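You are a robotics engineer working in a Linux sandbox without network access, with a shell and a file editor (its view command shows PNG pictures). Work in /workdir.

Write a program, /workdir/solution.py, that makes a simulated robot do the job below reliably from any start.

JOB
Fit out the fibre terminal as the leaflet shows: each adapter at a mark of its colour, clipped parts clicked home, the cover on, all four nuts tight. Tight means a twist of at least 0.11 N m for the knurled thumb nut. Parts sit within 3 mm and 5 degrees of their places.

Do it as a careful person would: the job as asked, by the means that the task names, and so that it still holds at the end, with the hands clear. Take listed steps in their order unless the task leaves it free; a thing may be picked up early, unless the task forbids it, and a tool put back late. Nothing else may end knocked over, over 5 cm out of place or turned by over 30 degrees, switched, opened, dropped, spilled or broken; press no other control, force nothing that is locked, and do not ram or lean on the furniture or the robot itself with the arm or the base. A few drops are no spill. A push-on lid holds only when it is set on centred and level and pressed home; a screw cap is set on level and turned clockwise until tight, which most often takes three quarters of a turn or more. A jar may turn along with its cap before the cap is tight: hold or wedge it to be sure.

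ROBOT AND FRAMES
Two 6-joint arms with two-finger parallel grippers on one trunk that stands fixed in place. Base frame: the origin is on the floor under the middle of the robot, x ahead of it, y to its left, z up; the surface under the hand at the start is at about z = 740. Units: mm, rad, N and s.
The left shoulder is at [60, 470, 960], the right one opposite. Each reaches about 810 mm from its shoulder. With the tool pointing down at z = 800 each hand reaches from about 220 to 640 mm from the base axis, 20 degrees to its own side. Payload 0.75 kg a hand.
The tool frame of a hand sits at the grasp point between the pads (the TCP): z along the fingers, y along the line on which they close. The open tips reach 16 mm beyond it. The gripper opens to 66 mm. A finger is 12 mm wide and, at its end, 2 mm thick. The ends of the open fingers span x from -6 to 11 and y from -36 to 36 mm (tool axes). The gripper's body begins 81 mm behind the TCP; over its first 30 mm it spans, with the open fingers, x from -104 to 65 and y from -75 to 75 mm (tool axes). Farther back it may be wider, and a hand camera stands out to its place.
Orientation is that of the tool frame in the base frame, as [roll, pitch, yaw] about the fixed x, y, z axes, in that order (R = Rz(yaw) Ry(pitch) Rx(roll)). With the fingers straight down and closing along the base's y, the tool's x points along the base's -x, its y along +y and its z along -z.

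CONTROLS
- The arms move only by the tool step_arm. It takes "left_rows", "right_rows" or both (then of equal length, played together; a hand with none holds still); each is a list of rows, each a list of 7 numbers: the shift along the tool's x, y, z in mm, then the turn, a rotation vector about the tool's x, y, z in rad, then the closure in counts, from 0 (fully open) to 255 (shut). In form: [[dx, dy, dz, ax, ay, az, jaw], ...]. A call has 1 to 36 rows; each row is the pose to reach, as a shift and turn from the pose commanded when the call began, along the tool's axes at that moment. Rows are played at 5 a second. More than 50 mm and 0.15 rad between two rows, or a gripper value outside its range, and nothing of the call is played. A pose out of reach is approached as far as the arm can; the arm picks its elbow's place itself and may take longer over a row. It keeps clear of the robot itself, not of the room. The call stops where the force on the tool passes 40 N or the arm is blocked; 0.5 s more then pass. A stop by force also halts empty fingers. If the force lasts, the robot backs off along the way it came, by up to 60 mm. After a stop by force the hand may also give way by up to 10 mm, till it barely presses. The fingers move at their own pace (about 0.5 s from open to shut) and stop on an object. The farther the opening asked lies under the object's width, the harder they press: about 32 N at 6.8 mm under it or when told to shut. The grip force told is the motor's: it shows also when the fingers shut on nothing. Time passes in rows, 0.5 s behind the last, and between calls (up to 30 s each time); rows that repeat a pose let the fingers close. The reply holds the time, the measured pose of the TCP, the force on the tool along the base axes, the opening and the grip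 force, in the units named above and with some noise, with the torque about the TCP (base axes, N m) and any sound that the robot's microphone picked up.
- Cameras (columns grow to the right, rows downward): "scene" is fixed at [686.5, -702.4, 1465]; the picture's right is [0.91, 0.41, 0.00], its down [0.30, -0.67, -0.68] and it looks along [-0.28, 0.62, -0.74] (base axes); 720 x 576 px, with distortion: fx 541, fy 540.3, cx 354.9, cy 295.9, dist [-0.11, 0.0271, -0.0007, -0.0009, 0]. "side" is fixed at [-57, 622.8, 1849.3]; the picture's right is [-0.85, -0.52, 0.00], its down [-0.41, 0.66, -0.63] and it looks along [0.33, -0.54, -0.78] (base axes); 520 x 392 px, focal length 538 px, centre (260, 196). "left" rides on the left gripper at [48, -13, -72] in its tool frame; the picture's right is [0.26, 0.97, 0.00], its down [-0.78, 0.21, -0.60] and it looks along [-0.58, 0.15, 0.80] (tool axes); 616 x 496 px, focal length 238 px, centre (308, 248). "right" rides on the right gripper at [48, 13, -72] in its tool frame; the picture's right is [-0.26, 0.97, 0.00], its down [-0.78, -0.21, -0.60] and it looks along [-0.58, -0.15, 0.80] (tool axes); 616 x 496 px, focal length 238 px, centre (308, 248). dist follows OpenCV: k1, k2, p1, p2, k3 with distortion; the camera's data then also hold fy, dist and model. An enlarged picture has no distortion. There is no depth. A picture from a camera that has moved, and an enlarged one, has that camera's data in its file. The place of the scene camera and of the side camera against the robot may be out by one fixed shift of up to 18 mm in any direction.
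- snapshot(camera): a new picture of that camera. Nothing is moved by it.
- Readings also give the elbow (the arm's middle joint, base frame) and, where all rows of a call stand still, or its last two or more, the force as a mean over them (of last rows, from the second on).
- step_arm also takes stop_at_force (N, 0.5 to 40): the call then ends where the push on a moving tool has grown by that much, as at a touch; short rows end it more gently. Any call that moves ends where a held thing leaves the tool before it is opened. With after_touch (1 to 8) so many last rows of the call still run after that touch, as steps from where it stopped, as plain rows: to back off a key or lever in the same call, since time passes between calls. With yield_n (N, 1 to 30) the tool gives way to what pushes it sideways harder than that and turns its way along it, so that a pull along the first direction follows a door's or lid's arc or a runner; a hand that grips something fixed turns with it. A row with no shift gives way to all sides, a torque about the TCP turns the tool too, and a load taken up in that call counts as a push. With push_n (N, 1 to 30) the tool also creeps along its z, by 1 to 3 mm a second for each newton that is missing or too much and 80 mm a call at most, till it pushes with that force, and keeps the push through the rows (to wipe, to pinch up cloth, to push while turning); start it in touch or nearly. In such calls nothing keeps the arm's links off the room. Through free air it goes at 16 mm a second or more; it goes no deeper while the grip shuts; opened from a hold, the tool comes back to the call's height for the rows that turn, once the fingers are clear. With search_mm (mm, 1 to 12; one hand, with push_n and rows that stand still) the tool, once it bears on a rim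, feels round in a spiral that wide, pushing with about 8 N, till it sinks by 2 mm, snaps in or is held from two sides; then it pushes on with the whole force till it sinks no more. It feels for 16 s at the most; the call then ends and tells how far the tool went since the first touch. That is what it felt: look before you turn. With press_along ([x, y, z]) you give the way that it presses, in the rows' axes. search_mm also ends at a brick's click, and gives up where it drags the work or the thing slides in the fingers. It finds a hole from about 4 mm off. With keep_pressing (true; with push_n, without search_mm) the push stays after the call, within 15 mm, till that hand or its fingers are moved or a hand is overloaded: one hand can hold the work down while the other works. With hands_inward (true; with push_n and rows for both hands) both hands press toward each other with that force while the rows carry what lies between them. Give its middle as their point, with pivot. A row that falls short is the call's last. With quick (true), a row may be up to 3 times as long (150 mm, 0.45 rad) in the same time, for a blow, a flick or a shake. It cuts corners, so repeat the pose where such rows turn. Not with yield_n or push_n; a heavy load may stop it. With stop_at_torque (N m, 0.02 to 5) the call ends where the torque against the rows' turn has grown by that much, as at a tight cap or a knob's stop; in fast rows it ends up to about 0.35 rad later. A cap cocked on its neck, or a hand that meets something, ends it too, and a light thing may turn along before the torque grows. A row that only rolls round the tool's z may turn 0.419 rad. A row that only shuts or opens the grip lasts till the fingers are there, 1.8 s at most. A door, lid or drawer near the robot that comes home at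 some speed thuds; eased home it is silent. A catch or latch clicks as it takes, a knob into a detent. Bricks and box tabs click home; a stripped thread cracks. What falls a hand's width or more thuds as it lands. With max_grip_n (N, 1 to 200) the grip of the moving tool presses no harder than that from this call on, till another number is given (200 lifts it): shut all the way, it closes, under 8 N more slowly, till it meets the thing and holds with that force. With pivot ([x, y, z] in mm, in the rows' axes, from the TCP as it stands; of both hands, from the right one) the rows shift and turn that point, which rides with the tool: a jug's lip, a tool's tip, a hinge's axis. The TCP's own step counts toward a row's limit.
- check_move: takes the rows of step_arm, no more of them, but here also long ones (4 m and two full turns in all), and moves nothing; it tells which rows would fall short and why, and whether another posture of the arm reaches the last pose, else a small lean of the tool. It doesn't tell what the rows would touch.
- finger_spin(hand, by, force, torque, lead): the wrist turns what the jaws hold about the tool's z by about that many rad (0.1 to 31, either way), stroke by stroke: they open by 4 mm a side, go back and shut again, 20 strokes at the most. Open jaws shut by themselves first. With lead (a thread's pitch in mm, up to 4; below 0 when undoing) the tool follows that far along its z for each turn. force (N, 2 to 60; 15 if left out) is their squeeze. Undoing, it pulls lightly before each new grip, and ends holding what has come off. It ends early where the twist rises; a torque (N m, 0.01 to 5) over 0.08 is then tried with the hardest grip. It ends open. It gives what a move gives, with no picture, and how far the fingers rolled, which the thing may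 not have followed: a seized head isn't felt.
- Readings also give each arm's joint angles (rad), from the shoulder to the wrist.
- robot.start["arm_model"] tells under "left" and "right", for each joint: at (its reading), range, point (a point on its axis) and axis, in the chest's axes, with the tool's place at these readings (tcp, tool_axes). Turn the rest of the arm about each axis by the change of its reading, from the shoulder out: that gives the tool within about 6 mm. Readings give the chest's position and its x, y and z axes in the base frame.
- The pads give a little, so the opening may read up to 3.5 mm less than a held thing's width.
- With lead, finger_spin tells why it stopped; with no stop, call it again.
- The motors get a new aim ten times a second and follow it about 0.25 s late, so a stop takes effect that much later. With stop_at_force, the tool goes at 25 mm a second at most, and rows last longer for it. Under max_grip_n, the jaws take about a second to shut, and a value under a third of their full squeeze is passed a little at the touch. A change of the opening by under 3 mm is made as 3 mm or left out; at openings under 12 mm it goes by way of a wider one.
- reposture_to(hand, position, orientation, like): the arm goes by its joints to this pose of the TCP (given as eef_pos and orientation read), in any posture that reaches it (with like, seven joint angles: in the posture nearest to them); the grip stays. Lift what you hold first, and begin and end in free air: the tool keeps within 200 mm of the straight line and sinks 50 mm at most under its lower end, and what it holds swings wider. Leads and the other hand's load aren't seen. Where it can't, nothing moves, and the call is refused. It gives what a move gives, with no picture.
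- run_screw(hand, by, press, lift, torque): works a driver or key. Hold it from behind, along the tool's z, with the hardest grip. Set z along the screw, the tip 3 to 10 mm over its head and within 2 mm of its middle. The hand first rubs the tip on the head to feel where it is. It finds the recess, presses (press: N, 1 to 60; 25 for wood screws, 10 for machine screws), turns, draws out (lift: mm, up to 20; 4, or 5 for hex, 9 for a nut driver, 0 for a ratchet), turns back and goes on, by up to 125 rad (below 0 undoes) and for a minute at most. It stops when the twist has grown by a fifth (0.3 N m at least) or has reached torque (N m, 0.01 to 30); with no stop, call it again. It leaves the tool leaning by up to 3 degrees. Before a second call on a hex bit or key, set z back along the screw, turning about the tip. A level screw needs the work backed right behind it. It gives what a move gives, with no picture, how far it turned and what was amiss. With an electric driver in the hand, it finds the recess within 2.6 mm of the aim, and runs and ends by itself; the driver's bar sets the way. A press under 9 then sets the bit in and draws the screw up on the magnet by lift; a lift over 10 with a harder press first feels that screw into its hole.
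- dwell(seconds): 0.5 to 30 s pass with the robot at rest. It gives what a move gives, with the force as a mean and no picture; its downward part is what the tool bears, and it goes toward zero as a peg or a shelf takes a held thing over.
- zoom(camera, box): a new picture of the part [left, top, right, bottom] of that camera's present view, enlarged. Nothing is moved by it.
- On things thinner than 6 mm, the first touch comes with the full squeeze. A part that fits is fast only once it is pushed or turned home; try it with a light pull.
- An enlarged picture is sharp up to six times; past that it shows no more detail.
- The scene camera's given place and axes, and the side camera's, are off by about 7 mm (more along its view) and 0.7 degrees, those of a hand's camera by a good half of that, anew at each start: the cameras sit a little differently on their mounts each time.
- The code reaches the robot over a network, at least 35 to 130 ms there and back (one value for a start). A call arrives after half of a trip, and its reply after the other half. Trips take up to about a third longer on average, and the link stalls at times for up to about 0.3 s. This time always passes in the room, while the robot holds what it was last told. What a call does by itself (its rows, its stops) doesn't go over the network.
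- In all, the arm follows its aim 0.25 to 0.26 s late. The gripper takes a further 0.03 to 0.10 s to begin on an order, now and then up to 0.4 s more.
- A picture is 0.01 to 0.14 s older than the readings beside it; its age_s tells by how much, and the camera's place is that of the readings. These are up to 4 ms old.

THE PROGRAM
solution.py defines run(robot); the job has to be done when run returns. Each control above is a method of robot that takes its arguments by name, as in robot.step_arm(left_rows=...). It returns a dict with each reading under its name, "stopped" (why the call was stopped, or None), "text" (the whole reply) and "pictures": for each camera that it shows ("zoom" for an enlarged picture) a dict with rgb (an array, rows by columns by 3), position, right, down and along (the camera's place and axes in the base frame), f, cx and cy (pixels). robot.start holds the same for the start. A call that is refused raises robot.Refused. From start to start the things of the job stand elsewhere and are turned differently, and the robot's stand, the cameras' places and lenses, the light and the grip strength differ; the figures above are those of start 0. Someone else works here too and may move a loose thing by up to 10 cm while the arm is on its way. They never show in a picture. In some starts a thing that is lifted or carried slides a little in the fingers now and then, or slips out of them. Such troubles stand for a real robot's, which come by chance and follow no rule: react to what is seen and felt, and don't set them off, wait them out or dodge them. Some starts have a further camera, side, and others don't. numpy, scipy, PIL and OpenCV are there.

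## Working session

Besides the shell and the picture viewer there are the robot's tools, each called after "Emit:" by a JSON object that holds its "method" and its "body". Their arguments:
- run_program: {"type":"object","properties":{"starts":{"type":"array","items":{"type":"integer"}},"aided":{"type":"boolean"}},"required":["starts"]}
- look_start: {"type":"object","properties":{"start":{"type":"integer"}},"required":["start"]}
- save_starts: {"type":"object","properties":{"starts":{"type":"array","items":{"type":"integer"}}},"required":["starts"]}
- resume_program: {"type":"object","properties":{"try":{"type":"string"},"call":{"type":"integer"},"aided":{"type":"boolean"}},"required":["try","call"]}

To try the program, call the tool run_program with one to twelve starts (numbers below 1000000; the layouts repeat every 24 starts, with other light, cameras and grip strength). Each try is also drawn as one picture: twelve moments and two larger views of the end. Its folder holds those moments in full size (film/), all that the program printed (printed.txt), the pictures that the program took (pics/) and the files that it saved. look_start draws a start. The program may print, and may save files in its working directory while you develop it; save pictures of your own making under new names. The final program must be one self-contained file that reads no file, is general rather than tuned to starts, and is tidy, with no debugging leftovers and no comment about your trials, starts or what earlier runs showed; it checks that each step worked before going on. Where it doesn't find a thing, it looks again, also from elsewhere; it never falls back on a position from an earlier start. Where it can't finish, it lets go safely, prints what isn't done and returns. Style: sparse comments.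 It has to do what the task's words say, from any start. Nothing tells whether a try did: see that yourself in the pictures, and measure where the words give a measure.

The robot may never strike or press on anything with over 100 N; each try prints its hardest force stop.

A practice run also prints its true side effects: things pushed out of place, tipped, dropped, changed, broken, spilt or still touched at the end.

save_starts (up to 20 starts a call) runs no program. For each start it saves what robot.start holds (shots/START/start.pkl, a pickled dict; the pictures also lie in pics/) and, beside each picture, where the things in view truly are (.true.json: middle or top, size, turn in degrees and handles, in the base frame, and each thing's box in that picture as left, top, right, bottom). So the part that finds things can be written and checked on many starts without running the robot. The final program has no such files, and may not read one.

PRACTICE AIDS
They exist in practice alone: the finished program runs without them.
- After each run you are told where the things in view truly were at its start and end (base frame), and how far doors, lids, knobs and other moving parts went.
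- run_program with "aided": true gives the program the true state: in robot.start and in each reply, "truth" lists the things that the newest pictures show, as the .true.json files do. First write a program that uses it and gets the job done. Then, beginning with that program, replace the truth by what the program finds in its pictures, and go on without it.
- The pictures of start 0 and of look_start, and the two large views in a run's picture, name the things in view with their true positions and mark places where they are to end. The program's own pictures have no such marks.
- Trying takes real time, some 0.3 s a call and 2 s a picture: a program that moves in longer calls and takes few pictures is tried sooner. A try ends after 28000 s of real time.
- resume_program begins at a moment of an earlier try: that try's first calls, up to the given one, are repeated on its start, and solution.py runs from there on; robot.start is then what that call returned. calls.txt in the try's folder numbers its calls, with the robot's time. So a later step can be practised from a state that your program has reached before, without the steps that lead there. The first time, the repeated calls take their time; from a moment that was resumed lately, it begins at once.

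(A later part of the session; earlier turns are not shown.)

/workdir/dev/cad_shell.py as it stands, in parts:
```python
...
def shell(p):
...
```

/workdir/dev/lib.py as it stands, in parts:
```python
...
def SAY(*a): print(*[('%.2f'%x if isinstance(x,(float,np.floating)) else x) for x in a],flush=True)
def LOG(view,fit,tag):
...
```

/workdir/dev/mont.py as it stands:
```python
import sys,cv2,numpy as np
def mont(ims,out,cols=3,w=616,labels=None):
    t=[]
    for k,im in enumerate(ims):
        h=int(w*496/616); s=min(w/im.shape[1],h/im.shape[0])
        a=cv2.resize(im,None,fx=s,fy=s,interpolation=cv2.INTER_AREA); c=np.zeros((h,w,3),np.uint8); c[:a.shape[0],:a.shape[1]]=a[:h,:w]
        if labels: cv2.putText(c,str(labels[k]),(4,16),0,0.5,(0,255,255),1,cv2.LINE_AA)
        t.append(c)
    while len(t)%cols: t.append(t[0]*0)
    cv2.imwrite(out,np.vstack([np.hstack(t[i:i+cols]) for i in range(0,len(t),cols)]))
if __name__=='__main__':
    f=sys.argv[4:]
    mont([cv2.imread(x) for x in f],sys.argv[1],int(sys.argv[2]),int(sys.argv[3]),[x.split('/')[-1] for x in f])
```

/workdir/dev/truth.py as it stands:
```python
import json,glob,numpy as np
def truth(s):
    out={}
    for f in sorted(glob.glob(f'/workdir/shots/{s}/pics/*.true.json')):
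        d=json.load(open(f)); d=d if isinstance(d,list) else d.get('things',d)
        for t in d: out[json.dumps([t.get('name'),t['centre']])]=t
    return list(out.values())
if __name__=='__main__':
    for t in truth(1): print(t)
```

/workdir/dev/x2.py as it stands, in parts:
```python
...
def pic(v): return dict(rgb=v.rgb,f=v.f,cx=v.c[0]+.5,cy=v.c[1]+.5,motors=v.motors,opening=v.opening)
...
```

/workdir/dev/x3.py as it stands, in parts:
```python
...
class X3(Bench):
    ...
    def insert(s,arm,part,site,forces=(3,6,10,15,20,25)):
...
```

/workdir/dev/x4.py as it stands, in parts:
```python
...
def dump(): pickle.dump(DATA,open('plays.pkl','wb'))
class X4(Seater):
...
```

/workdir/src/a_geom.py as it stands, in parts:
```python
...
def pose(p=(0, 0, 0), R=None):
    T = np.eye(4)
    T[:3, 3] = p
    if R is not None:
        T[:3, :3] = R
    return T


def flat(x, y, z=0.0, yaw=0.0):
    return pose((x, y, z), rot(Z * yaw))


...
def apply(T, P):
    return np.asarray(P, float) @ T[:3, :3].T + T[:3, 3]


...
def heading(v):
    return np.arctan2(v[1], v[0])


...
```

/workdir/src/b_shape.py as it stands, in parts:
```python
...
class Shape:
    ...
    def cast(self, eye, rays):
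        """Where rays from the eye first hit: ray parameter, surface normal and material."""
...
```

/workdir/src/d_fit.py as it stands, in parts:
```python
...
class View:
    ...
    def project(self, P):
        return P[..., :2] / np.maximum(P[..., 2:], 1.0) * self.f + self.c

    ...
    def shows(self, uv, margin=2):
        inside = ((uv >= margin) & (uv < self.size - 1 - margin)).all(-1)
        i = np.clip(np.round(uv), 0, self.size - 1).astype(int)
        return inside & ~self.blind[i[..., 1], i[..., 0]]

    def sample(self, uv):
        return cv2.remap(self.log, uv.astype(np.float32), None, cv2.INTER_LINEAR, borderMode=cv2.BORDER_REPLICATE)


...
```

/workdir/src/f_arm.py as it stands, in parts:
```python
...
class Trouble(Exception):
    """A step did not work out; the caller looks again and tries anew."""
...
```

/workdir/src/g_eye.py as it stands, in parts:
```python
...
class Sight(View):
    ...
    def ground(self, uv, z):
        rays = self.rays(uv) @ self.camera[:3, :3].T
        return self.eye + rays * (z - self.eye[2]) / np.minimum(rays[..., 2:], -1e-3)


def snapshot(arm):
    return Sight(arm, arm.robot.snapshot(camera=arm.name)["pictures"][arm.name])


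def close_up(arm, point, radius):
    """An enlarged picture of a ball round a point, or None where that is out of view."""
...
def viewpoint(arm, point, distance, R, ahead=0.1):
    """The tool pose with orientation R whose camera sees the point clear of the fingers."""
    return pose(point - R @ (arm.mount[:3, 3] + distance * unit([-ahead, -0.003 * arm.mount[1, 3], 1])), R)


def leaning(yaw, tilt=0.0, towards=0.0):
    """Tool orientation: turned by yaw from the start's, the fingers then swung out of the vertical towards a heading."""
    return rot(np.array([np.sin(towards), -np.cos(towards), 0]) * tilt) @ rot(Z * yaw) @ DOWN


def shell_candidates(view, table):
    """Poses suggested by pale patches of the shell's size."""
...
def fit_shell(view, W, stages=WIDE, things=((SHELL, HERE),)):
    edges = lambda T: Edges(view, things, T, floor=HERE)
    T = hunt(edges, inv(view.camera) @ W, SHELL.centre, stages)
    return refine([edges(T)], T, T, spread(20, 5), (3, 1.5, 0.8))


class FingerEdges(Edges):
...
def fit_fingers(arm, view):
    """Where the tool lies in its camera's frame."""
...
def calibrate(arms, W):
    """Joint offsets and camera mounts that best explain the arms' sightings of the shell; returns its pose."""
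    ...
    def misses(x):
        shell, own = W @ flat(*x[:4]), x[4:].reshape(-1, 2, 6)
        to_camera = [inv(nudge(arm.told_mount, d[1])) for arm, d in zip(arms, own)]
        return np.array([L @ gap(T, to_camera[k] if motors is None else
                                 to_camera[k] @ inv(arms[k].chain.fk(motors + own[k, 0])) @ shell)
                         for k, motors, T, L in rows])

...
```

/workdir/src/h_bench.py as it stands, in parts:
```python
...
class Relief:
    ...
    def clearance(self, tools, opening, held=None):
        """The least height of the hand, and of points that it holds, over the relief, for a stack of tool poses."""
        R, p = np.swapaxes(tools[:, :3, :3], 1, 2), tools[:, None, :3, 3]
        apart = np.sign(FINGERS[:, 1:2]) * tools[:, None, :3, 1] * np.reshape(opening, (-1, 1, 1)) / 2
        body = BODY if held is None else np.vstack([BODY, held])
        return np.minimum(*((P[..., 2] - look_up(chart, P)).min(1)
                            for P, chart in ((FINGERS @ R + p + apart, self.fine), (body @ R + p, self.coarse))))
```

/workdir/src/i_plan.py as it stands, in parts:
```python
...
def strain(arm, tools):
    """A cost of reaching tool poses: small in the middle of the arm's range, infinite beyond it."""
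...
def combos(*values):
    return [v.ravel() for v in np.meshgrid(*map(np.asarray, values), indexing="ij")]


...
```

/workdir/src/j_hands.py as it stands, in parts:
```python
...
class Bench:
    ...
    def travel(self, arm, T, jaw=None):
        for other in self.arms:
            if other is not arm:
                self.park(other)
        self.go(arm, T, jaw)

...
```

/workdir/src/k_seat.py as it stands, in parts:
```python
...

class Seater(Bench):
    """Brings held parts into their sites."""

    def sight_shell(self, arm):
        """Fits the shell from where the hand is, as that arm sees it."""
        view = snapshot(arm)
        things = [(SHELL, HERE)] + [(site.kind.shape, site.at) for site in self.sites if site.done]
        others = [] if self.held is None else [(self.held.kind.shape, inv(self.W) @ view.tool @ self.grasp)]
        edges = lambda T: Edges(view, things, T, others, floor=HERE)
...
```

```bash
cd /workdir && python3 - <<'E'
import pickle,numpy as np,sys
sys.path.insert(0,'dev')
from truth import truth
np.set_printoptions(suppress=True,precision=2,linewidth=200)
for s in range(20):
    d=pickle.load(open(f'shots/{s}/start.pkl','rb')); p=d['pictures']['scene']
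    T=truth(s); P=np.array([t['centre'] for t in T])
    print(s,np.round(p['position']),np.array(p['along']),round(p['f']),p['rgb'].shape,'side' in d['pictures'],P.min(0)[:2],P.max(0)[:2],sorted({t['name'].split()[0]+t['name'].split()[1][:3] for t in T if t['tilt']>5}))
print(p.keys())
E
python3 dev/mont.py /tmp/m.jpg 4 480 $(for s in 1 2 5 6 8 9 11 13 14 16 17 19; do ls shots/$s/pics/*scene.png; done)
```

```text
0 [ 686. -702. 1465.] [-0.28  0.62 -0.74] 541 (576, 720, 3) True [ 223. -397.] [551. 238.] ['cablegro', 'splittermod']
1 [ 166. -811. 1478.] [ 0.34  0.63 -0.7 ] 700 (576, 720, 3) True [ 264. -389.] [656. 228.] ['cablegro', 'splittermod']
2 [ 304. -783. 1446.] [ 0.18  0.74 -0.65] 695 (576, 720, 3) True [ 271. -326.] [631. 245.] ['cablegro', 'splittermod']
3 [   -2. -1124.  1583.] [ 0.3   0.75 -0.59] 700 (576, 720, 3) True [ 278. -457.] [620. 131.] ['cablegro', 'splittermod']
4 [ 155.  886. 1667.] [ 0.25 -0.69 -0.68] 700 (576, 720, 3) True [ 259. -400.] [583. 284.] ['cablegro', 'splittermod']
5 [ 237. -722. 1525.] [ 0.14  0.69 -0.71] 600 (576, 720, 3) True [ 231. -346.] [582. 243.] ['cablegro', 'splittermod']
6 [ 797.  262. 1614.] [-0.39 -0.31 -0.86] 561 (576, 720, 3) True [ 282. -336.] [592. 290.] ['cablegro', 'splittermod']
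7 [ 268. -822. 1371.] [ 0.13  0.79 -0.6 ] 623 (576, 720, 3) True [ 225. -345.] [637. 238.] ['cablegro', 'splittermod']
8 [ 264. -830. 1350.] [ 0.15  0.79 -0.6 ] 670 (576, 720, 3) True [ 214. -386.] [552. 213.] ['cablegro', 'splittermod']
9 [  -50. -1142.  1503.] [ 0.35  0.78 -0.52] 700 (576, 720, 3) True [ 265. -425.] [637. 138.] ['cablegro']
10 [ 193. -750. 1448.] [ 0.26  0.65 -0.71] 538 (576, 720, 3) True [ 235. -473.] [561. 242.] ['cablegro', 'splittermod']
11 [  67. -797. 1396.] [ 0.4   0.67 -0.62] 695 (576, 720, 3) True [ 230. -391.] [610. 243.] ['cablegro', 'splittermod']
12 [ 244. -793. 1516.] [ 0.21  0.68 -0.7 ] 620 (576, 720, 3) True [ 273. -428.] [632. 176.] ['cablegro', 'splittermod']
13 [ 751. -413. 1574.] [-0.36  0.45 -0.82] 502 (576, 720, 3) True [ 230. -275.] [595. 349.] ['cablegro', 'splittermod']
14 [ 213. -782. 1404.] [ 0.2   0.73 -0.65] 531 (576, 720, 3) True [ 237. -439.] [538. 227.] ['cablegro', 'splittermod']
15 [ 291. -673. 1482.] [ 0.14  0.69 -0.71] 597 (576, 720, 3) True [ 291. -315.] [691. 279.] ['cablegro', 'splittermod']
16 [   74. -1035.  1534.] [ 0.3   0.78 -0.55] 700 (576, 720, 3) True [ 222. -334.] [512. 269.] ['cablegro', 'splittermod']
17 [ 155. -766. 1432.] [ 0.34  0.68 -0.66] 700 (576, 720, 3) True [ 223. -384.] [684. 225.] ['cablegro', 'splittermod']
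18 [ 190. -696. 1390.] [ 0.32  0.75 -0.58] 617 (576, 720, 3) True [ 233. -238.] [598. 392.] ['cablegro', 'splittermod']
19 [  22.  380. 1618.] [ 0.4  -0.39 -0.83] 622 (576, 720, 3) True [ 218. -292.] [537. 320.] ['cablegro', 'splittermod']
dict_keys(['position', 'right', 'down', 'along', 'f', 'cx', 'cy', 'fy', 'dist', 'model', 'age_s', 'rgb'])
```

View /tmp/m.jpg

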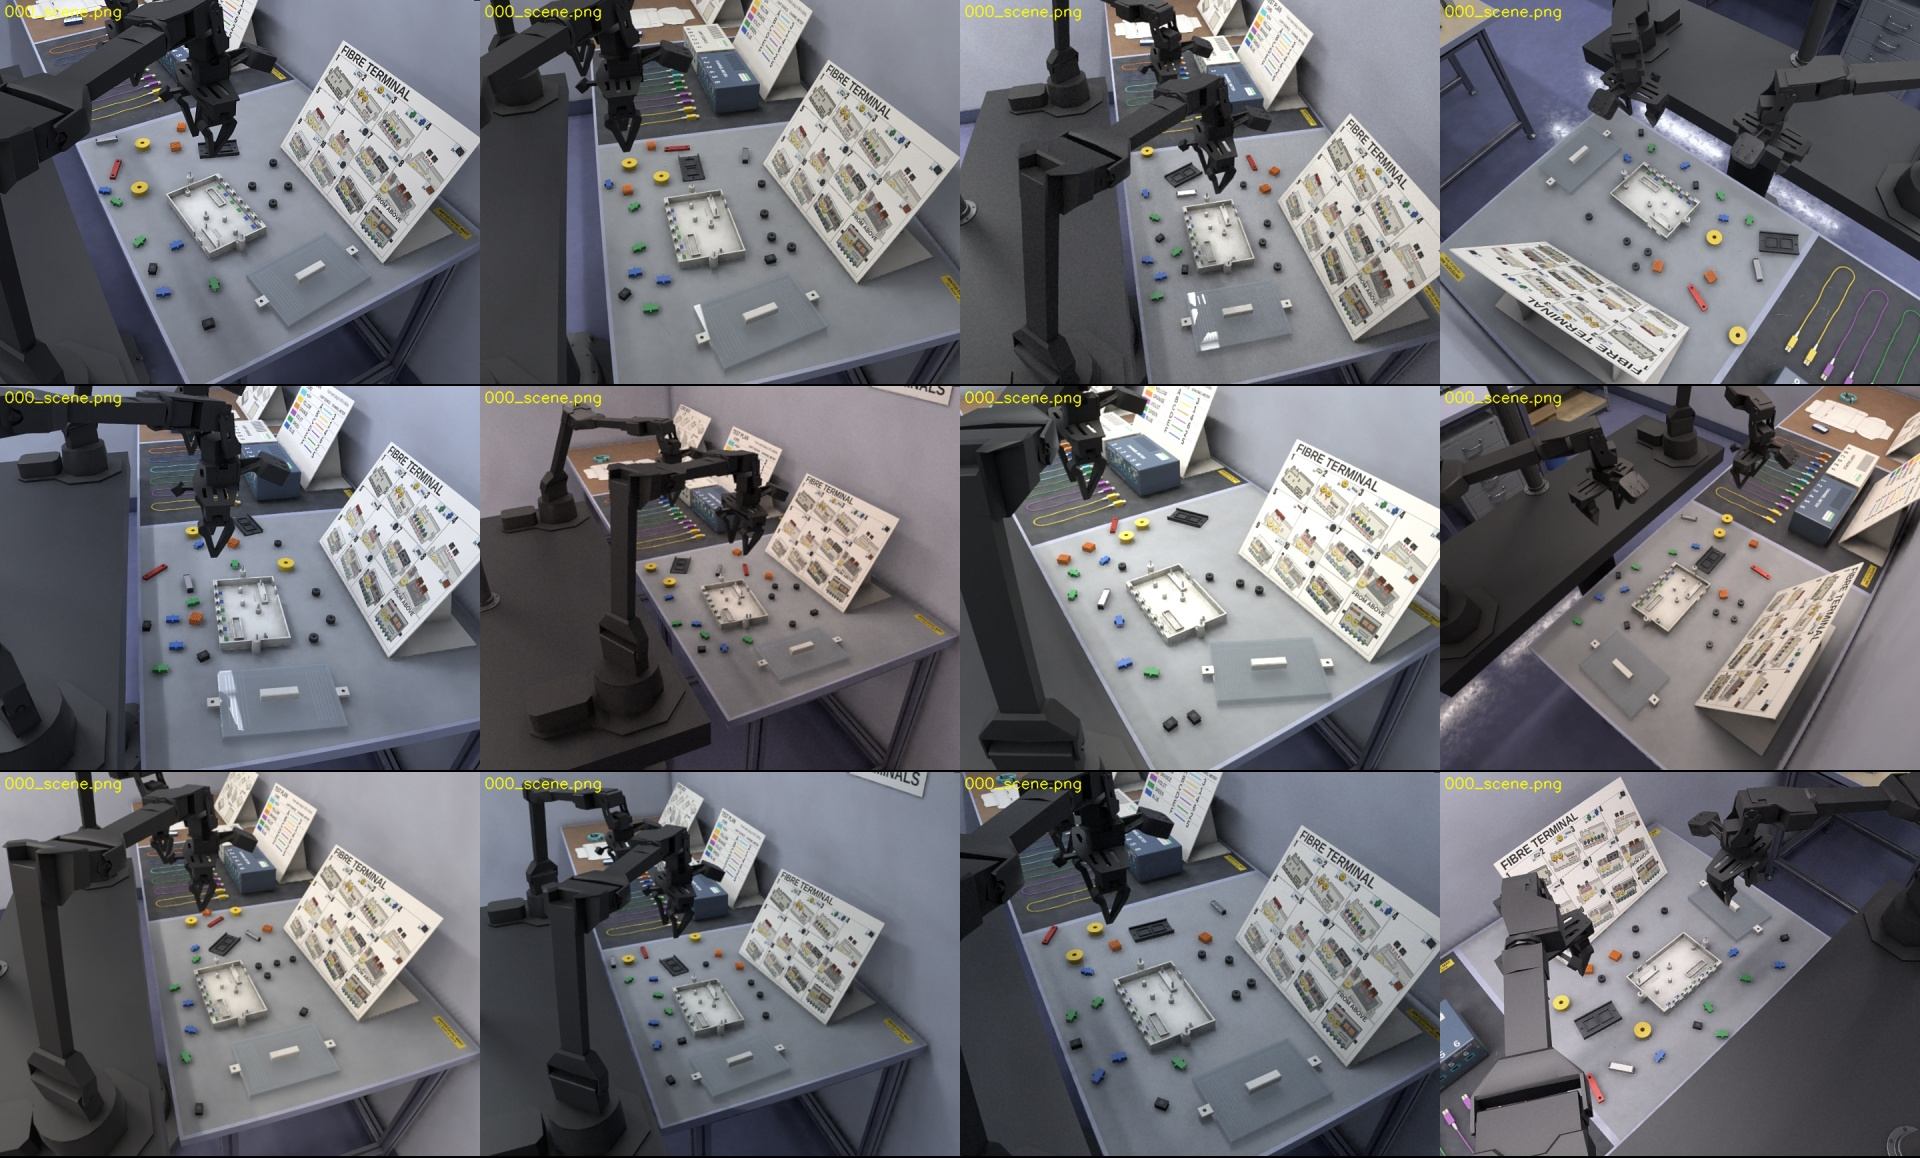

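```bash
cd /workdir && ls runs | tr '\n' ' '; ls runs/010_start3; cat dev/x2.py; cat runs/010_start3/solution.py 2>/dev/null; cat dev/t10.py dev/t9.py
```

```text
002_start0 003_start11 004_start3 005_start3 006_start3 007_start3 008_start3 008_start5 008_start8 009_start3 010_start3 010_start4 010_start7 011_start3 012_start3 013_start3 014_start3 015_start3 016_start3 calls.txt
film
film.png
log.pkl
pics
printed.txt
solution.py
from lib import *
def hop(a,T,z=865):
    q1=a.chain.ik(T); S=a.tool
    up=lambda T: shifted(T,Z*max(0,z-T[2,3]))
    qa,qb=a.chain.ik(up(S)),a.chain.ik(up(T))
    n=int(np.abs(qb-qa).max()/0.1)+1
    ok=a.glide([qa]+[qa+(qb-qa)*k/n for k in range(1,n+1)]+[q1])
    if not ok: print('SHORT',a.text[:200]); a.anchor()
    return ok
def park(a):
    s=np.sign(a.chain.shoulder[1]); hop(a,pose((330,520*s,980),DOWN))
def pic(v): return dict(rgb=v.rgb,f=v.f,cx=v.c[0]+.5,cy=v.c[1]+.5,motors=v.motors,opening=v.opening)
def quick_calib(a,W,anchored,n,log=None,seed=0):
    rng=np.random.default_rng(seed); S=[]; k=0
    while len(S)<n and k<3000:
        k+=1
        R=leaning(rng.uniform(-PI,PI),rad(rng.uniform(0,32)),rng.uniform(-PI,PI))
        if len(S)<1: R=leaning(rng.uniform(-.5,.5),rad(rng.uniform(0,30)),heading(W[:3,3]-a.chain.shoulder))
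        T=viewpoint(a,W[:3,3],rng.uniform(190,330) if S else 300,R)
        if not within_reach(a.chain.ik(T)) or T[2,3]<850 or T[0,3]>520 or T[0,3]<270: continue
        hop(a,T); v=snapshot(a)
        Ws=[W] if S or anchored else shell_candidates(v,740)
        if not S and anchored: Ws=[c for c in shell_candidates(v,740) if c[:3,0]@W[:3,0]>0]+[W]
        f=max((fit_shell(v,c) for c in Ws),key=lambda f:f.support)
        if f.support>0.65:
            S.append((v.motors,f)); 
            if len(S)==1 and not anchored: W=v.camera@f.T; W=flat(*W[:2,3],740,heading(W[:,0]))
            W2,res=calibrate(a,S,W,anchored)
            if not anchored: W=W2
            if log is not None: log.append(dict(kind='shell',hand=a.name,pic=pic(v),T=f.T,info=f.info))
        print(a.name,'sup %.2f'%f.support,end='; ')
    print('\noff',np.degrees(a.offset),'mount',gap(a.told_mount,a.mount)*[1,1,1,57,57,57],'W',W[:3,3],np.degrees(heading(W[:,0])),'res',res)
    return W
import sys; sys.path.insert(0,'/workdir/dev')
from x2 import *
def run(robot):
    log=[]; L,R=Arm(robot,'left'),Arm(robot,'right'); L.anchor(); R.anchor()
    try:
        park(L); W=quick_calib(R,flat(420,-100,740),False,16,log)
        def fingers(a):
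            for w in(66,40,14,0,66):
                a.play([a.aim]*2,jaw=w); log.append(dict(kind='own',hand=a.name,pic=pic(snapshot(a))))
                if w<66: log.append(dict(kind='ownz',hand=a.name,pic=pic(close_up(a,apply(a.tool,(0,0,10)),w/2+10))))
        hop(R,pose((300,-330,900),leaning(PI/2))); fingers(R)
        park(R); quick_calib(L,W,True,12,log)
        hop(L,pose((330,330,900),leaning(-PI/2))); fingers(L)
        for yaw in(-0.7,0.9,2.4):
            hop(L,pose((300,200,1000),leaning(0)))
            hop(R,pose((400,-130,960),leaning(yaw))); P=apply(R.tool,(0,0,-30))
            hop(L,viewpoint(L,P,270,leaning(-1.2,rad(65),-1.2)),z=900)
            log.append(dict(kind='other',hand='left',pic=pic(snapshot(L)),tool=R.tool)); log.append(dict(kind='otherz',hand='left',pic=pic(close_up(L,P,60)),tool=R.tool))
        hop(L,pose((300,200,1000),leaning(0)))
    finally:
        for a in(L,R): a.robot=None
        pickle.dump((L,R,W,log),open('log.pkl','wb'))
from lib import *
log=pickle.load(open('/workdir/runs/011_start3/log.pkl','rb'))
sel=[(i,d) for i,d in enumerate(log) if d['kind'] in sys.argv[3:]]
g=lambda d:(255*(d['pic']['rgb'][:,:,::-1]/255.)**0.65).astype(np.uint8)
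mont([g(d) for i,d in sel],'/tmp/m.png',int(sys.argv[1]),int(sys.argv[2]),[f"{i} {d['kind']}" for i,d in sel])
from lib import *
TR={3:(461,-176,-91),4:(460,-70,-90),7:(405,-105,-88)}
def sight(a,p):
    v=Sight.__new__(Sight); View.__init__(v,p); v.motors,v.opening=p['motors'],p['opening']; v.place(a); return v
if __name__=='__main__':
  ims=[];cal={}
  for s in TR:
    L,R,W,log=pickle.load(open(f'/workdir/runs/010_start{s}/log.pkl','rb'))
    W0=flat(*TR[s][:2],740,rad(TR[s][2]))
    for a in(R,L): a.sightings=[(d['pic']['motors'],Fit(d['T'],1,1,d['info'])) for d in log if d['kind']=='shell' and d['hand']==a.name]
    W,res=calibrate([R,L],W0); k=0
    for a in(R,L): n=len(a.sightings); a.sightings=[x for x,r in zip(a.sightings,res[k:]) if r<6]; k+=n
    W,res=calibrate([R,L],W0)
    print(s,'W',W[:3,3]-W0[:3,3],'%.2f'%np.degrees(heading(W[:,0])-heading(W0[:,0])),'res',np.median(res).round(1),res.max().round(1))
    for a in(R,L):
        print(' ',a.name,'off',np.degrees(a.offset),'mount',gap(a.told_mount,a.mount)*[1,1,1,57,57,57])
        for d in [d for d in log if d['hand']==a.name and d['kind']=='shell'][:4]:
            v=sight(a,d['pic']); f=fit_fingers(a,v); tip=apply(a.mount@f.T,Z*TIP)-Z*TIP
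            print('     sup %.2f'%f.support,'tip miss',tip,np.degrees(rotvec((a.mount@f.T)[:3,:3])),np.sqrt(np.diag(inv(f.info+spread(8,.4))))[:3])
        v=sight(a,d['pic']); im=v.rgb[:,:,::-1].copy(); im[v.blind,2]+=60; ims.append(draw(v,f.edges[0],f.T,f.met,img=im))
    cal[s]=(L,R,W)
  pickle.dump(cal,open('cal10b.pkl','wb'))
  mont(ims,'/tmp/m.png',3,450)
```

```bash
cd /workdir && git init -q 2>/dev/null; cat > .gitignore <<'E'
runs
shots
pics
start0
__pycache__
*.pkl
E
git add -A >/dev/null 2>&1; git -c user.name=x -c user.email=x@x commit -qm "context 4 start" ; git mv src/k_seat.py src/m_seat.py
cat > src/l_survey.py <<'E'


# ---------------------------------------------------------------- calibrating and surveying

class Surveyor(Bench):
    """Finds the shell, calibrates both arms on it, and then finds everything else."""

    def outlook(self, arms, point, distance, yaws=np.arange(12) * PI / 6, tilts=(0, 12, 24, 36, 48), towards=None):
        """The arm and tool pose that see a point most easily from that distance, or None."""
        relief, best = self.relief(), (np.inf, None)
        for arm in arms:
            out = heading(point - arm.chain.shoulder)
            ways = out + np.array([0, 0.7, -0.7, PI]) if towards is None else [towards]
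            yaw, tilt, way = combos(yaws, rad(tilts), ways)
            tools = np.array([viewpoint(arm, point, distance, leaning(*a)) for a in zip(yaw, tilt, way)])
            cost = strain(arm, tools) + (tilt / 0.45) ** 2 + 0.05 * norm(arm.chain.ik(tools) - arm.q, axis=1)
            cost[relief.clearance(tools, OPEN) < 12] = np.inf
            if cost.min() < best[0]:
                best = cost.min(), (arm, tools[cost.argmin()])
        return best[1]

    def find_shell(self, arms, view_at):
        """Looks over the bench until the shell shows; returns the arm, its view and the fit."""
        for dx, dy in ((0, 0), (0, 120), (0, -120), (90, 60), (-90, -60), (-90, 200), (90, -200)):
            found = self.outlook(arms, view_at + (dx, dy, 0), 340, yaws=(0, 0.5, -0.5))
            if found is None:
                continue
            self.travel(*found, jaw=OPEN)
            view = snapshot(found[0])
            things = [(SHELL, HERE)] + [(site.kind.shape, site.at) for site in self.sites if site.done]
            fits = [fit_shell(view, W, things=things) for W in shell_candidates(view, TABLE)]
            for fit in fits:
                LOG(view, fit, "first")
            SAY("first", [round(fit.support, 2) for fit in fits])
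            fit = max(fits, key=lambda fit: fit.support, default=None)
            if fit is not None and fit.support > 0.72:
                return found[0], view, fit
        raise Trouble("the shell is nowhere to be seen")

    def varied_poses(self, arm, count, rng):
        """Tool poses that see the shell from postures as different as possible, the nearest first."""
        tools = np.array([viewpoint(arm, self.W[:3, 3], rng.uniform(190, 330),
                                    leaning(rng.uniform(-PI, PI), rng.uniform(0, 0.7), rng.uniform(-PI, PI)))
                          for _ in range(2500)])
        tools = tools[(strain(arm, tools) < 2.5) & (self.relief().clearance(tools, OPEN) > 15)]
        q = arm.chain.ik(tools) * [2, 2, 1.5, 1, 1, 0.5]
        chosen = [norm(q - arm.q * [2, 2, 1.5, 1, 1, 0.5], axis=1).argmin()]
        while len(chosen) < count:
            chosen.append(norm(q[:, None] - q[chosen], axis=2).min(1).argmax())
        order = chosen[:1]
        while len(order) < len(set(chosen)):
            order.append(min(set(chosen) - set(order), key=lambda k: norm(q[k] - q[order[-1]])))
        return tools[order]

    def calibrate_arm(self, arm, rng):
        views = []
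        for tool in self.varied_poses(arm, 9, rng):
            self.travel(arm, tool, jaw=OPEN)
            view = snapshot(arm)
            guesses = [self.W] + (shell_candidates(view, TABLE) if len(views) < 3 else [])
            fit = max((fit_shell(view, W) for W in guesses if W[:3, 0] @ self.W[:3, 0] > 0.8), key=lambda fit: fit.support)
            LOG(view, fit, "cal " + arm.name)
            if fit.support > 0.72:
                views.append((view, fit))
                arm.sightings.append((view.motors, fit))
                fingers = fit_fingers(arm, view)
                if fingers.support > 0.9 and sum(motors is None for motors, _ in arm.sightings) < 3:
                    arm.sightings.append((None, fingers))
                self.shell.T, misses = calibrate(self.arms, self.W)
            SAY("cal %.2f" % fit.support, "fingers %.2f" % (fingers.support if views else 0))
        return views

    def get_bearings(self):
        """Calibrates both arms on the shell and reads the colours of its marks."""
        rng = np.random.default_rng(0)
        for attempt in range(3):
            arm, view, fit = self.find_shell(self.arms[:1], self.W[:3, 3])
            for each in self.arms:
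                each.sightings = [(view.motors, fit)] if each is arm else []
            self.shell.T, _ = calibrate(self.arms, view.camera @ fit.T)
            self.set_ground(self.W @ pose(), 60)
            views = [self.calibrate_arm(arm, rng) for arm in self.arms]
            self.shell.T, misses = calibrate(self.arms, self.W)
            SAY("W", self.W[:3, 3], np.degrees(heading(self.W[:, 0])), "misses", misses.round(1).tolist())
            for arm in self.arms:
                SAY(arm.name, np.degrees(arm.offset), gap(arm.told_mount, arm.mount) * [1, 1, 1, 57, 57, 57])
            if min(map(len, views)) >= 5 and np.mean(misses < 7) > 0.8:
                return read_marks(views[0] + views[1])
        raise Trouble("the arms could not be calibrated on the shell")

    def set_ground(self, W, unknown):
        self.ground[:] = TABLE + unknown
        foot = int(W[0, 3] + 150)
        self.ground[foot:] = np.clip(TABLE + 1.75 * np.arange(len(self.ground) - foot), TABLE + unknown, 1020)[:, None]
        self.ground[:PLATFORM_X] = PLATFORM_TOP + unknown / 3


def read_marks(sightings):
    """The kind of adapter that each slot's mark asks for."""
    marks, blueness = np.array([(x, MARK_Y, 4.05) for x in SLOTS]), [[] for _ in SLOTS]
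    for view, fit in sightings:
        eye, uv = inv(fit.T)[:3, 3], view.project(apply(fit.T, marks))
        seen = view.shows(uv) & (SHELL.cast(eye, marks - eye)[2] == MARK)
        for k, colour in enumerate(view.sample(uv[None])[0]):
            if seen[k]:
                blueness[k].append(colour[2] - colour[1])
    rank = np.argsort(np.argsort([-np.median(b or [0]) for b in blueness]))
    SAY("marks", [(len(b), round(float(np.median(b or [0])), 2)) for b in blueness])
    return [blue_adapter if r < blue_adapter.count else green_adapter for r in rank]
E
sed -i 's/class Seater(Bench)/class Seater(Surveyor)/' src/m_seat.py
cat > solution.py <<'E'
import sys; sys.path.insert(0,'/workdir/dev')
from x4 import *
from x2 import pic
import traceback
def run(robot):
    b=X4(robot); b.shell.T=flat(420,-70,TABLE); b.set_ground(b.W,75); log=[]
    try:
        print([k.name for k in b.get_bearings()])
        for dy in (-300,-100,100,300):
            for x in (280,450,620):
                P=np.array([x,b.W[1,3]+dy,TABLE]); f=b.outlook(b.arms,P,400,yaws=(0,0.3,-0.3))
                if f is None: print('no outlook',P); continue
                arm,T=f; b.travel(arm,T,jaw=OPEN); v=close_up(arm,P,135); log.append(('tile',arm.name,pic(v)))
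        P=b.W[:3,3]+(220,0,0); arm,T=b.outlook(b.arms,P,400,yaws=(0,)); b.travel(arm,T); log.append(('leaf',arm.name,pic(snapshot(arm))))
    except Exception: traceback.print_exc(file=sys.stdout)
    for a in b.arms: a.robot=None; a.sightings=[]
    pickle.dump((b.arms,b.W,log),open('log.pkl','wb'))
E
```

```text
bash: git: command not found
bash: git: command not found
sed: can't read src/m_seat.py: No such file or directory
```

Emit:
{"method": "run_program", "body": {"starts": [1,6]}}

```text
start 1: the program crashed; ended at 0 s after 0 calls; force stops 0; side effects: none; picture: runs/017_start1/film.png
truly, at the start (base frame, mm): terminal shell middle [454.0, -150.0, 764.0], turned 94.0 degrees; cable clamp middle [309.0, 105.0, 744.0], turned 60.0 degrees; splice deck middle [564.0, 55.0, 745.0], turned 160.0 degrees; clear terminal cover middle [539.0, -389.0, 757.0], turned 5.0 degrees; blue adapter middle [264.0, 40.0, 745.0], turned 53.0 degrees; blue adapter middle [347.0, -191.0, 745.0], turned -90.0 degrees; green adapter middle [276.0, -9.0, 745.0], turned -152.0 degrees; green adapter middle [373.0, -315.0, 745.0], turned -9.0 degrees; blue adapter middle [280.0, -286.0, 745.0], turned -109.0 degrees; green adapter middle [283.0, -146.0, 745.0], turned -61.0 degrees; cable grommet middle [282.0, -225.0, 746.0], turned 59.0 degrees; cable grommet middle [326.0, -387.0, 746.0], turned 173.0 degrees; fibre spool middle [399.0, 158.0, 748.0], turned 141.0 degrees; fibre spool middle [336.0, 1.0, 748.0], turned -58.0 degrees; splitter module middle [323.0, 228.0, 746.0], turned -12.0 degrees; knurled thumb nut middle [656.0, -61.0, 747.0], turned 129.0 degrees
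truly, at the end (base frame, mm): terminal shell middle [454.0, -150.0, 764.0], turned 94.0 degrees; cable clamp middle [309.0, 105.0, 744.0], turned 60.0 degrees; splice deck middle [564.0, 55.0, 745.0], turned 160.0 degrees; clear terminal cover middle [539.0, -389.0, 757.0], turned 5.0 degrees; blue adapter middle [264.0, 40.0, 745.0], turned 53.0 degrees; blue adapter middle [347.0, -191.0, 745.0], turned -90.0 degrees; green adapter middle [276.0, -9.0, 745.0], turned -152.0 degrees; green adapter middle [373.0, -315.0, 745.0], turned -9.0 degrees; blue adapter middle [280.0, -286.0, 745.0], turned -109.0 degrees; green adapter middle [283.0, -146.0, 745.0], turned -61.0 degrees; cable grommet middle [282.0, -225.0, 746.0], turned 59.0 degrees; cable grommet middle [326.0, -387.0, 746.0], turned 173.0 degrees; fibre spool middle [399.0, 158.0, 748.0], turned 141.0 degrees; fibre spool middle [336.0, 1.0, 748.0], turned -58.0 degrees; splitter module middle [323.0, 228.0, 746.0], turned -12.0 degrees; knurled thumb nut middle [656.0, -61.0, 747.0], turned 129.0 degrees
Traceback (most recent call last):
  File "solution.py", line 6, in run
    b=X4(robot); b.shell.T=flat(420,-70,TABLE); b.set_ground(b.W,75); log=[]
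                                                ^^^^^^^^^^^^
AttributeError: 'X4' object has no attribute 'set_ground'

start 6: the program crashed; ended at 0 s after 0 calls; force stops 0; side effects: none; picture: runs/017_start6/film.png
truly, at the start (base frame, mm): terminal shell middle [437.0, -79.0, 764.0], turned -92.0 degrees; cable clamp middle [576.0, 167.0, 744.0], turned -110.0 degrees; splice deck middle [338.0, 246.0, 745.0], turned -58.0 degrees; clear terminal cover middle [464.0, -336.0, 757.0], turned 179.0 degrees; blue adapter middle [367.0, 95.0, 745.0], turned -155.0 degrees; blue adapter middle [297.0, -86.0, 745.0], turned -116.0 degrees; green adapter middle [330.0, 152.0, 745.0], turned 109.0 degrees; green adapter middle [308.0, -201.0, 745.0], turned -66.0 degrees; blue adapter middle [379.0, -231.0, 745.0], turned 158.0 degrees; green adapter middle [316.0, 51.0, 745.0], turned 157.0 degrees; cable grommet middle [330.0, -22.0, 746.0], turned -138.0 degrees; cable grommet middle [282.0, -263.0, 746.0], turned 42.0 degrees; fibre spool middle [592.0, 290.0, 748.0], turned -56.0 degrees; fibre spool middle [430.0, 110.0, 748.0], turned 51.0 degrees; splitter module middle [432.0, 241.0, 746.0], turned 44.0 degrees; knurled thumb nut middle [561.0, 3.0, 747.0], turned 4.0 degrees
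truly, at the end (base frame, mm): terminal shell middle [437.0, -79.0, 764.0], turned -92.0 degrees; cable clamp middle [576.0, 167.0, 744.0], turned -110.0 degrees; splice deck middle [338.0, 246.0, 745.0], turned -58.0 degrees; clear terminal cover middle [464.0, -336.0, 757.0], turned 179.0 degrees; blue adapter middle [367.0, 95.0, 745.0], turned -155.0 degrees; blue adapter middle [297.0, -86.0, 745.0], turned -116.0 degrees; green adapter middle [330.0, 152.0, 745.0], turned 109.0 degrees; green adapter middle [308.0, -201.0, 745.0], turned -66.0 degrees; blue adapter middle [379.0, -231.0, 745.0], turned 158.0 degrees; green adapter middle [316.0, 51.0, 745.0], turned 157.0 degrees; cable grommet middle [330.0, -22.0, 746.0], turned -138.0 degrees; cable grommet middle [282.0, -263.0, 746.0], turned 42.0 degrees; fibre spool middle [592.0, 290.0, 748.0], turned -56.0 degrees; fibre spool middle [430.0, 110.0, 748.0], turned 51.0 degrees; splitter module middle [432.0, 241.0, 746.0], turned 44.0 degrees; knurled thumb nut middle [561.0, 3.0, 747.0], turned 4.0 degrees
Traceback (most recent call last):
  File "solution.py", line 6, in run
    b=X4(robot); b.shell.T=flat(420,-70,TABLE); b.set_ground(b.W,75); log=[]
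                                                ^^^^^^^^^^^^
AttributeError: 'X4' object has no attribute 'set_ground'
```

```bash
cd /workdir && rm .gitignore && mv src/k_seat.py src/m_seat.py && sed -i 's/class Seater(Bench)/class Seater(Surveyor)/' src/m_seat.py && mkdir -p bak && cp -r src bak/src_c4a && cd dev && python3 -c "from x4 import *; print(X4.set_ground)"
```

```text
<function Surveyor.set_ground at 0x7f80e3b602c0>
```

Emit:
{"method": "run_program", "body": {"starts": [1,6]}}

```text
start 1: the program ran to its end; ended at 421 s after 151 calls; force stops 0; side effects: none; picture: runs/018_start1/film.png
truly, at the start (base frame, mm): terminal shell middle [454.0, -150.0, 764.0], turned 94.0 degrees; cable clamp middle [309.0, 105.0, 744.0], turned 60.0 degrees; splice deck middle [564.0, 55.0, 745.0], turned 160.0 degrees; clear terminal cover middle [539.0, -389.0, 757.0], turned 5.0 degrees; blue adapter middle [264.0, 40.0, 745.0], turned 53.0 degrees; blue adapter middle [347.0, -191.0, 745.0], turned -90.0 degrees; green adapter middle [276.0, -9.0, 745.0], turned -152.0 degrees; green adapter middle [373.0, -315.0, 745.0], turned -9.0 degrees; blue adapter middle [280.0, -286.0, 745.0], turned -109.0 degrees; green adapter middle [283.0, -146.0, 745.0], turned -61.0 degrees; cable grommet middle [282.0, -225.0, 746.0], turned 59.0 degrees; cable grommet middle [326.0, -387.0, 746.0], turned 173.0 degrees; fibre spool middle [399.0, 158.0, 748.0], turned 141.0 degrees; fibre spool middle [336.0, 1.0, 748.0], turned -58.0 degrees; splitter module middle [323.0, 228.0, 746.0], turned -12.0 degrees; knurled thumb nut middle [656.0, -61.0, 747.0], turned 129.0 degrees
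truly, at the end (base frame, mm): terminal shell middle [454.0, -150.0, 764.0], turned 94.0 degrees; cable clamp middle [309.0, 105.0, 744.0], turned 60.0 degrees; splice deck middle [564.0, 55.0, 745.0], turned 160.0 degrees; clear terminal cover middle [539.0, -389.0, 757.0], turned 5.0 degrees; blue adapter middle [264.0, 40.0, 745.0], turned 53.0 degrees; blue adapter middle [347.0, -191.0, 745.0], turned -90.0 degrees; green adapter middle [276.0, -9.0, 745.0], turned -152.0 degrees; green adapter middle [373.0, -315.0, 745.0], turned -9.0 degrees; blue adapter middle [280.0, -286.0, 745.0], turned -109.0 degrees; green adapter middle [283.0, -146.0, 745.0], turned -61.0 degrees; cable grommet middle [282.0, -225.0, 746.0], turned 59.0 degrees; cable grommet middle [326.0, -387.0, 746.0], turned 173.0 degrees; fibre spool middle [399.0, 158.0, 748.0], turned 141.0 degrees; fibre spool middle [336.0, 1.0, 748.0], turned -58.0 degrees; splitter module middle [323.0, 228.0, 746.0], turned -12.0 degrees; knurled thumb nut middle [656.0, -61.0, 747.0], turned 129.0 degrees
first [0.47, 0.63]
first [0.64, 0.65]
first [0.36, 0.32, 0.92, 0.49, 0.2, 0.21]
cal 0.89 fingers 1.00
cal 0.45 fingers 1.00
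cal 0.62 fingers 1.00
cal 0.53 fingers 1.00
cal 0.39 fingers 1.00
cal 0.38 fingers 1.00
cal 0.92 fingers 0.99
cal 0.45 fingers 0.99
cal 0.57 fingers 0.99
cal 0.60 fingers 0.00
cal 0.62 fingers 0.00
cal 0.89 fingers 0.97
cal 0.52 fingers 0.97
cal 0.83 fingers 0.98
cal 0.87 fingers 0.99
cal 0.69 fingers 0.99
cal 0.54 fingers 0.99
cal 0.42 fingers 0.99
W [ 453.08 -156.63  739.62] 92.76 misses [1.2, 0.7, 0.2, 1.7, 0.5, 0.9, 1.0, 3.0, 1.1, 1.1, 1.0]
right [-0.54  0.33 -0.23 -1.39  2.11  2.02] [ 0.28  0.1   4.13  0.16 -0.33 -0.14]
left [-1.17  0.18 -0.2   0.94 -2.16 -1.  ] [-2.79  1.04  1.67 -0.05  0.05 -0.12]
first [0.87, 0.45, 0.15, 0.17]
cal 0.88 fingers 0.99
cal 0.80 fingers 0.99
cal 0.36 fingers 0.99
cal 0.49 fingers 0.99
cal 0.62 fingers 0.99
cal 0.39 fingers 0.99
cal 0.85 fingers 1.00
cal 0.52 fingers 1.00
cal 0.52 fingers 1.00
cal 0.86 fingers 0.95
cal 0.50 fingers 0.95
cal 0.64 fingers 0.95
cal 0.53 fingers 0.95
cal 0.69 fingers 0.95
cal 0.48 fingers 0.95
cal 0.51 fingers 0.95
cal 0.58 fingers 0.95
cal 0.67 fingers 0.95
W [ 450.99 -155.12  740.19] 92.94 misses [0.6, 0.9, 0.3, 1.3, 0.3, 1.3, 0.2, 0.7, 0.6]
right [-0.23  0.18 -0.12 -1.38  2.2   2.12] [ 0.27  0.06  4.07  0.12 -0.3  -0.13]
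left [-1.17 -0.01 -0.28  1.17 -1.7  -1.48] [-3.05  1.03  1.64 -0.05  0.21 -0.1 ]
first [0.88, 0.45, 0.17, 0.18]
cal 0.90 fingers 0.96
cal 0.80 fingers 1.00
cal 0.47 fingers 1.00
cal 0.36 fingers 1.00
cal 0.41 fingers 1.00
cal 0.75 fingers 0.95
cal 0.53 fingers 0.95
cal 0.91 fingers 0.89
cal 0.50 fingers 0.89
cal 0.86 fingers 0.99
cal 0.86 fingers 0.97
cal 0.88 fingers 0.99
cal 0.61 fingers 0.99
cal 0.88 fingers 0.97
cal 0.47 fingers 0.97
cal 0.51 fingers 0.97
cal 0.46 fingers 0.97
cal 0.83 fingers 1.00
W [ 451.82 -155.68  739.14] 92.89 misses [0.9, 0.9, 0.2, 1.5, 0.5, 2.3, 0.5, 1.5, 1.7, 1.3, 4.7, 1.3, 0.7, 1.1, 1.0, 1.2]
right [-0.28  0.4  -0.3  -1.38  2.26  2.09] [ 0.39  0.    4.19  0.11 -0.37 -0.12]
left [-1.23  0.01  0.03  0.98 -2.12 -1.19] [-2.93  0.92  1.7  -0.14  0.12 -0.12]
Traceback (most recent call last):
  File "solution.py", line 8, in run
    print([k.name for k in b.get_bearings()])
                           ~~~~~~~~~~~~~~^^
  File "/workdir/src/l_survey.py", line 89, in get_bearings
    raise Trouble("the arms could not be calibrated on the shell")
lib.Trouble: the arms could not be calibrated on the shell

start 6: the program ran to its end; ended at 439 s after 155 calls; force stops 0; side effects: none; picture: runs/018_start6/film.png
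truly, at the start (base frame, mm): terminal shell middle [437.0, -79.0, 764.0], turned -92.0 degrees; cable clamp middle [576.0, 167.0, 744.0], turned -110.0 degrees; splice deck middle [338.0, 246.0, 745.0], turned -58.0 degrees; clear terminal cover middle [464.0, -336.0, 757.0], turned 179.0 degrees; blue adapter middle [367.0, 95.0, 745.0], turned -155.0 degrees; blue adapter middle [297.0, -86.0, 745.0], turned -116.0 degrees; green adapter middle [330.0, 152.0, 745.0], turned 109.0 degrees; green adapter middle [308.0, -201.0, 745.0], turned -66.0 degrees; blue adapter middle [379.0, -231.0, 745.0], turned 158.0 degrees; green adapter middle [316.0, 51.0, 745.0], turned 157.0 degrees; cable grommet middle [330.0, -22.0, 746.0], turned -138.0 degrees; cable grommet middle [282.0, -263.0, 746.0], turned 42.0 degrees; fibre spool middle [592.0, 290.0, 748.0], turned -56.0 degrees; fibre spool middle [430.0, 110.0, 748.0], turned 51.0 degrees; splitter module middle [432.0, 241.0, 746.0], turned 44.0 degrees; knurled thumb nut middle [561.0, 3.0, 747.0], turned 4.0 degrees
truly, at the end (base frame, mm): terminal shell middle [437.0, -79.0, 764.0], turned -92.0 degrees; cable clamp middle [576.0, 167.0, 744.0], turned -110.0 degrees; splice deck middle [338.0, 246.0, 745.0], turned -58.0 degrees; clear terminal cover middle [464.0, -336.0, 757.0], turned 179.0 degrees; blue adapter middle [367.0, 95.0, 745.0], turned -155.0 degrees; blue adapter middle [297.0, -86.0, 745.0], turned -116.0 degrees; green adapter middle [330.0, 152.0, 745.0], turned 109.0 degrees; green adapter middle [308.0, -201.0, 745.0], turned -66.0 degrees; blue adapter middle [379.0, -231.0, 745.0], turned 158.0 degrees; green adapter middle [316.0, 51.0, 745.0], turned 157.0 degrees; cable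 grommet middle [330.0, -22.0, 746.0], turned -138.0 degrees; cable grommet middle [282.0, -263.0, 746.0], turned 42.0 degrees; fibre spool middle [592.0, 290.0, 748.0], turned -56.0 degrees; fibre spool middle [430.0, 110.0, 748.0], turned 51.0 degrees; splitter module middle [432.0, 241.0, 746.0], turned 44.0 degrees; knurled thumb nut middle [561.0, 3.0, 747.0], turned 4.0 degrees
first [0.57, 0.86, 0.2, 0.18]
cal 0.89 fingers 0.99
cal 0.51 fingers 0.99
cal 0.71 fingers 0.99
cal 0.49 fingers 0.99
cal 0.32 fingers 0.99
cal 0.53 fingers 0.99
cal 0.46 fingers 0.99
cal 0.87 fingers 0.93
cal 0.46 fingers 0.93
cal 0.55 fingers 0.00
cal 0.62 fingers 0.00
cal 0.41 fingers 0.00
cal 0.80 fingers 1.00
cal 0.55 fingers 1.00
cal 0.80 fingers 1.00
cal 0.54 fingers 1.00
cal 0.82 fingers 0.97
cal 0.55 fingers 0.97
W [440.32 -77.73 738.86] -92.00 misses [3.2, 4.1, 0.6, 1.1, 0.6, 1.2, 0.8, 0.9, 0.6, 1.5, 1.0]
right [-0.6  -0.69  0.46  2.82 -1.38 -4.47] [ 0.52  3.55  2.96 -0.01  0.18 -0.11]
left [-0.98  0.14 -0.06  2.59 -0.77 -0.1 ] [-3.33  4.29 -1.75  0.19  0.18 -0.01]
first [0.51, 0.58]
first [0.32, 0.82]
cal 0.81 fingers 0.96
cal 0.76 fingers 0.99
cal 0.85 fingers 0.99
cal 0.73 fingers 0.89
cal 0.50 fingers 0.89
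cal 0.47 fingers 0.89
cal 0.42 fingers 0.89
cal 0.69 fingers 0.89
cal 0.48 fingers 0.89
cal 0.51 fingers 0.00
cal 0.83 fingers 0.99
cal 0.48 fingers 0.99
cal 0.56 fingers 0.99
cal 0.92 fingers 0.74
cal 0.58 fingers 0.74
cal 0.51 fingers 0.74
cal 0.83 fingers 1.00
cal 0.49 fingers 1.00
W [443.18 -77.05 739.41] -92.31 misses [3.0, 2.7, 0.7, 2.6, 0.9, 1.9, 1.4, 2.3, 3.3, 1.6, 2.9, 0.8, 1.5]
right [-0.71 -0.39 -0.03  2.67 -1.22 -4.1 ] [ 0.16  3.38  2.92 -0.15  0.38 -0.07]
left [-0.65  0.15 -0.16  2.54 -0.96  0.62] [-3.23  3.99 -1.67 -0.01  0.08 -0.07]
first [0.51, 0.88]
cal 0.81 fingers 1.00
cal 0.38 fingers 1.00
cal 0.77 fingers 0.99
cal 0.81 fingers 0.92
cal 0.44 fingers 0.92
cal 0.48 fingers 0.92
cal 0.39 fingers 0.92
cal 0.49 fingers 0.92
cal 0.72 fingers 0.92
cal 0.49 fingers 0.00
cal 0.42 fingers 0.00
cal 0.86 fingers 0.99
cal 0.48 fingers 0.99
cal 0.52 fingers 0.99
cal 0.78 fingers 0.99
cal 0.84 fingers 0.82
cal 0.45 fingers 0.82
cal 0.51 fingers 0.82
W [441.71 -75.83 739.33] -91.81 misses [3.0, 2.9, 1.1, 2.9, 1.1, 0.9, 1.0, 1.7, 0.9, 2.1, 1.2, 2.6]
right [-0.52 -0.48  0.08  2.84 -1.23 -4.56] [ 0.4   3.36  2.98 -0.14  0.27 -0.07]
left [-0.71  0.01  0.09  2.7  -0.85 -0.02] [-3.3   4.15 -1.76  0.07  0.13 -0.02]
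Traceback (most recent call last):
  File "solution.py", line 8, in run
    print([k.name for k in b.get_bearings()])
                           ~~~~~~~~~~~~~~^^
  File "/workdir/src/l_survey.py", line 89, in get_bearings
    raise Trouble("the arms could not be calibrated on the shell")
lib.Trouble: the arms could not be calibrated on the shell
```

```bash
cd /workdir/runs/018_start1/dbg && python3 /workdir/dev/mont.py /tmp/m.jpg 4 440 001.jpg 002.jpg 003.jpg 004.jpg 012.jpg 013.jpg 014.jpg 015.jpg 016.jpg 018.jpg 020.jpg 021.jpg
```

```text
(no output)
```

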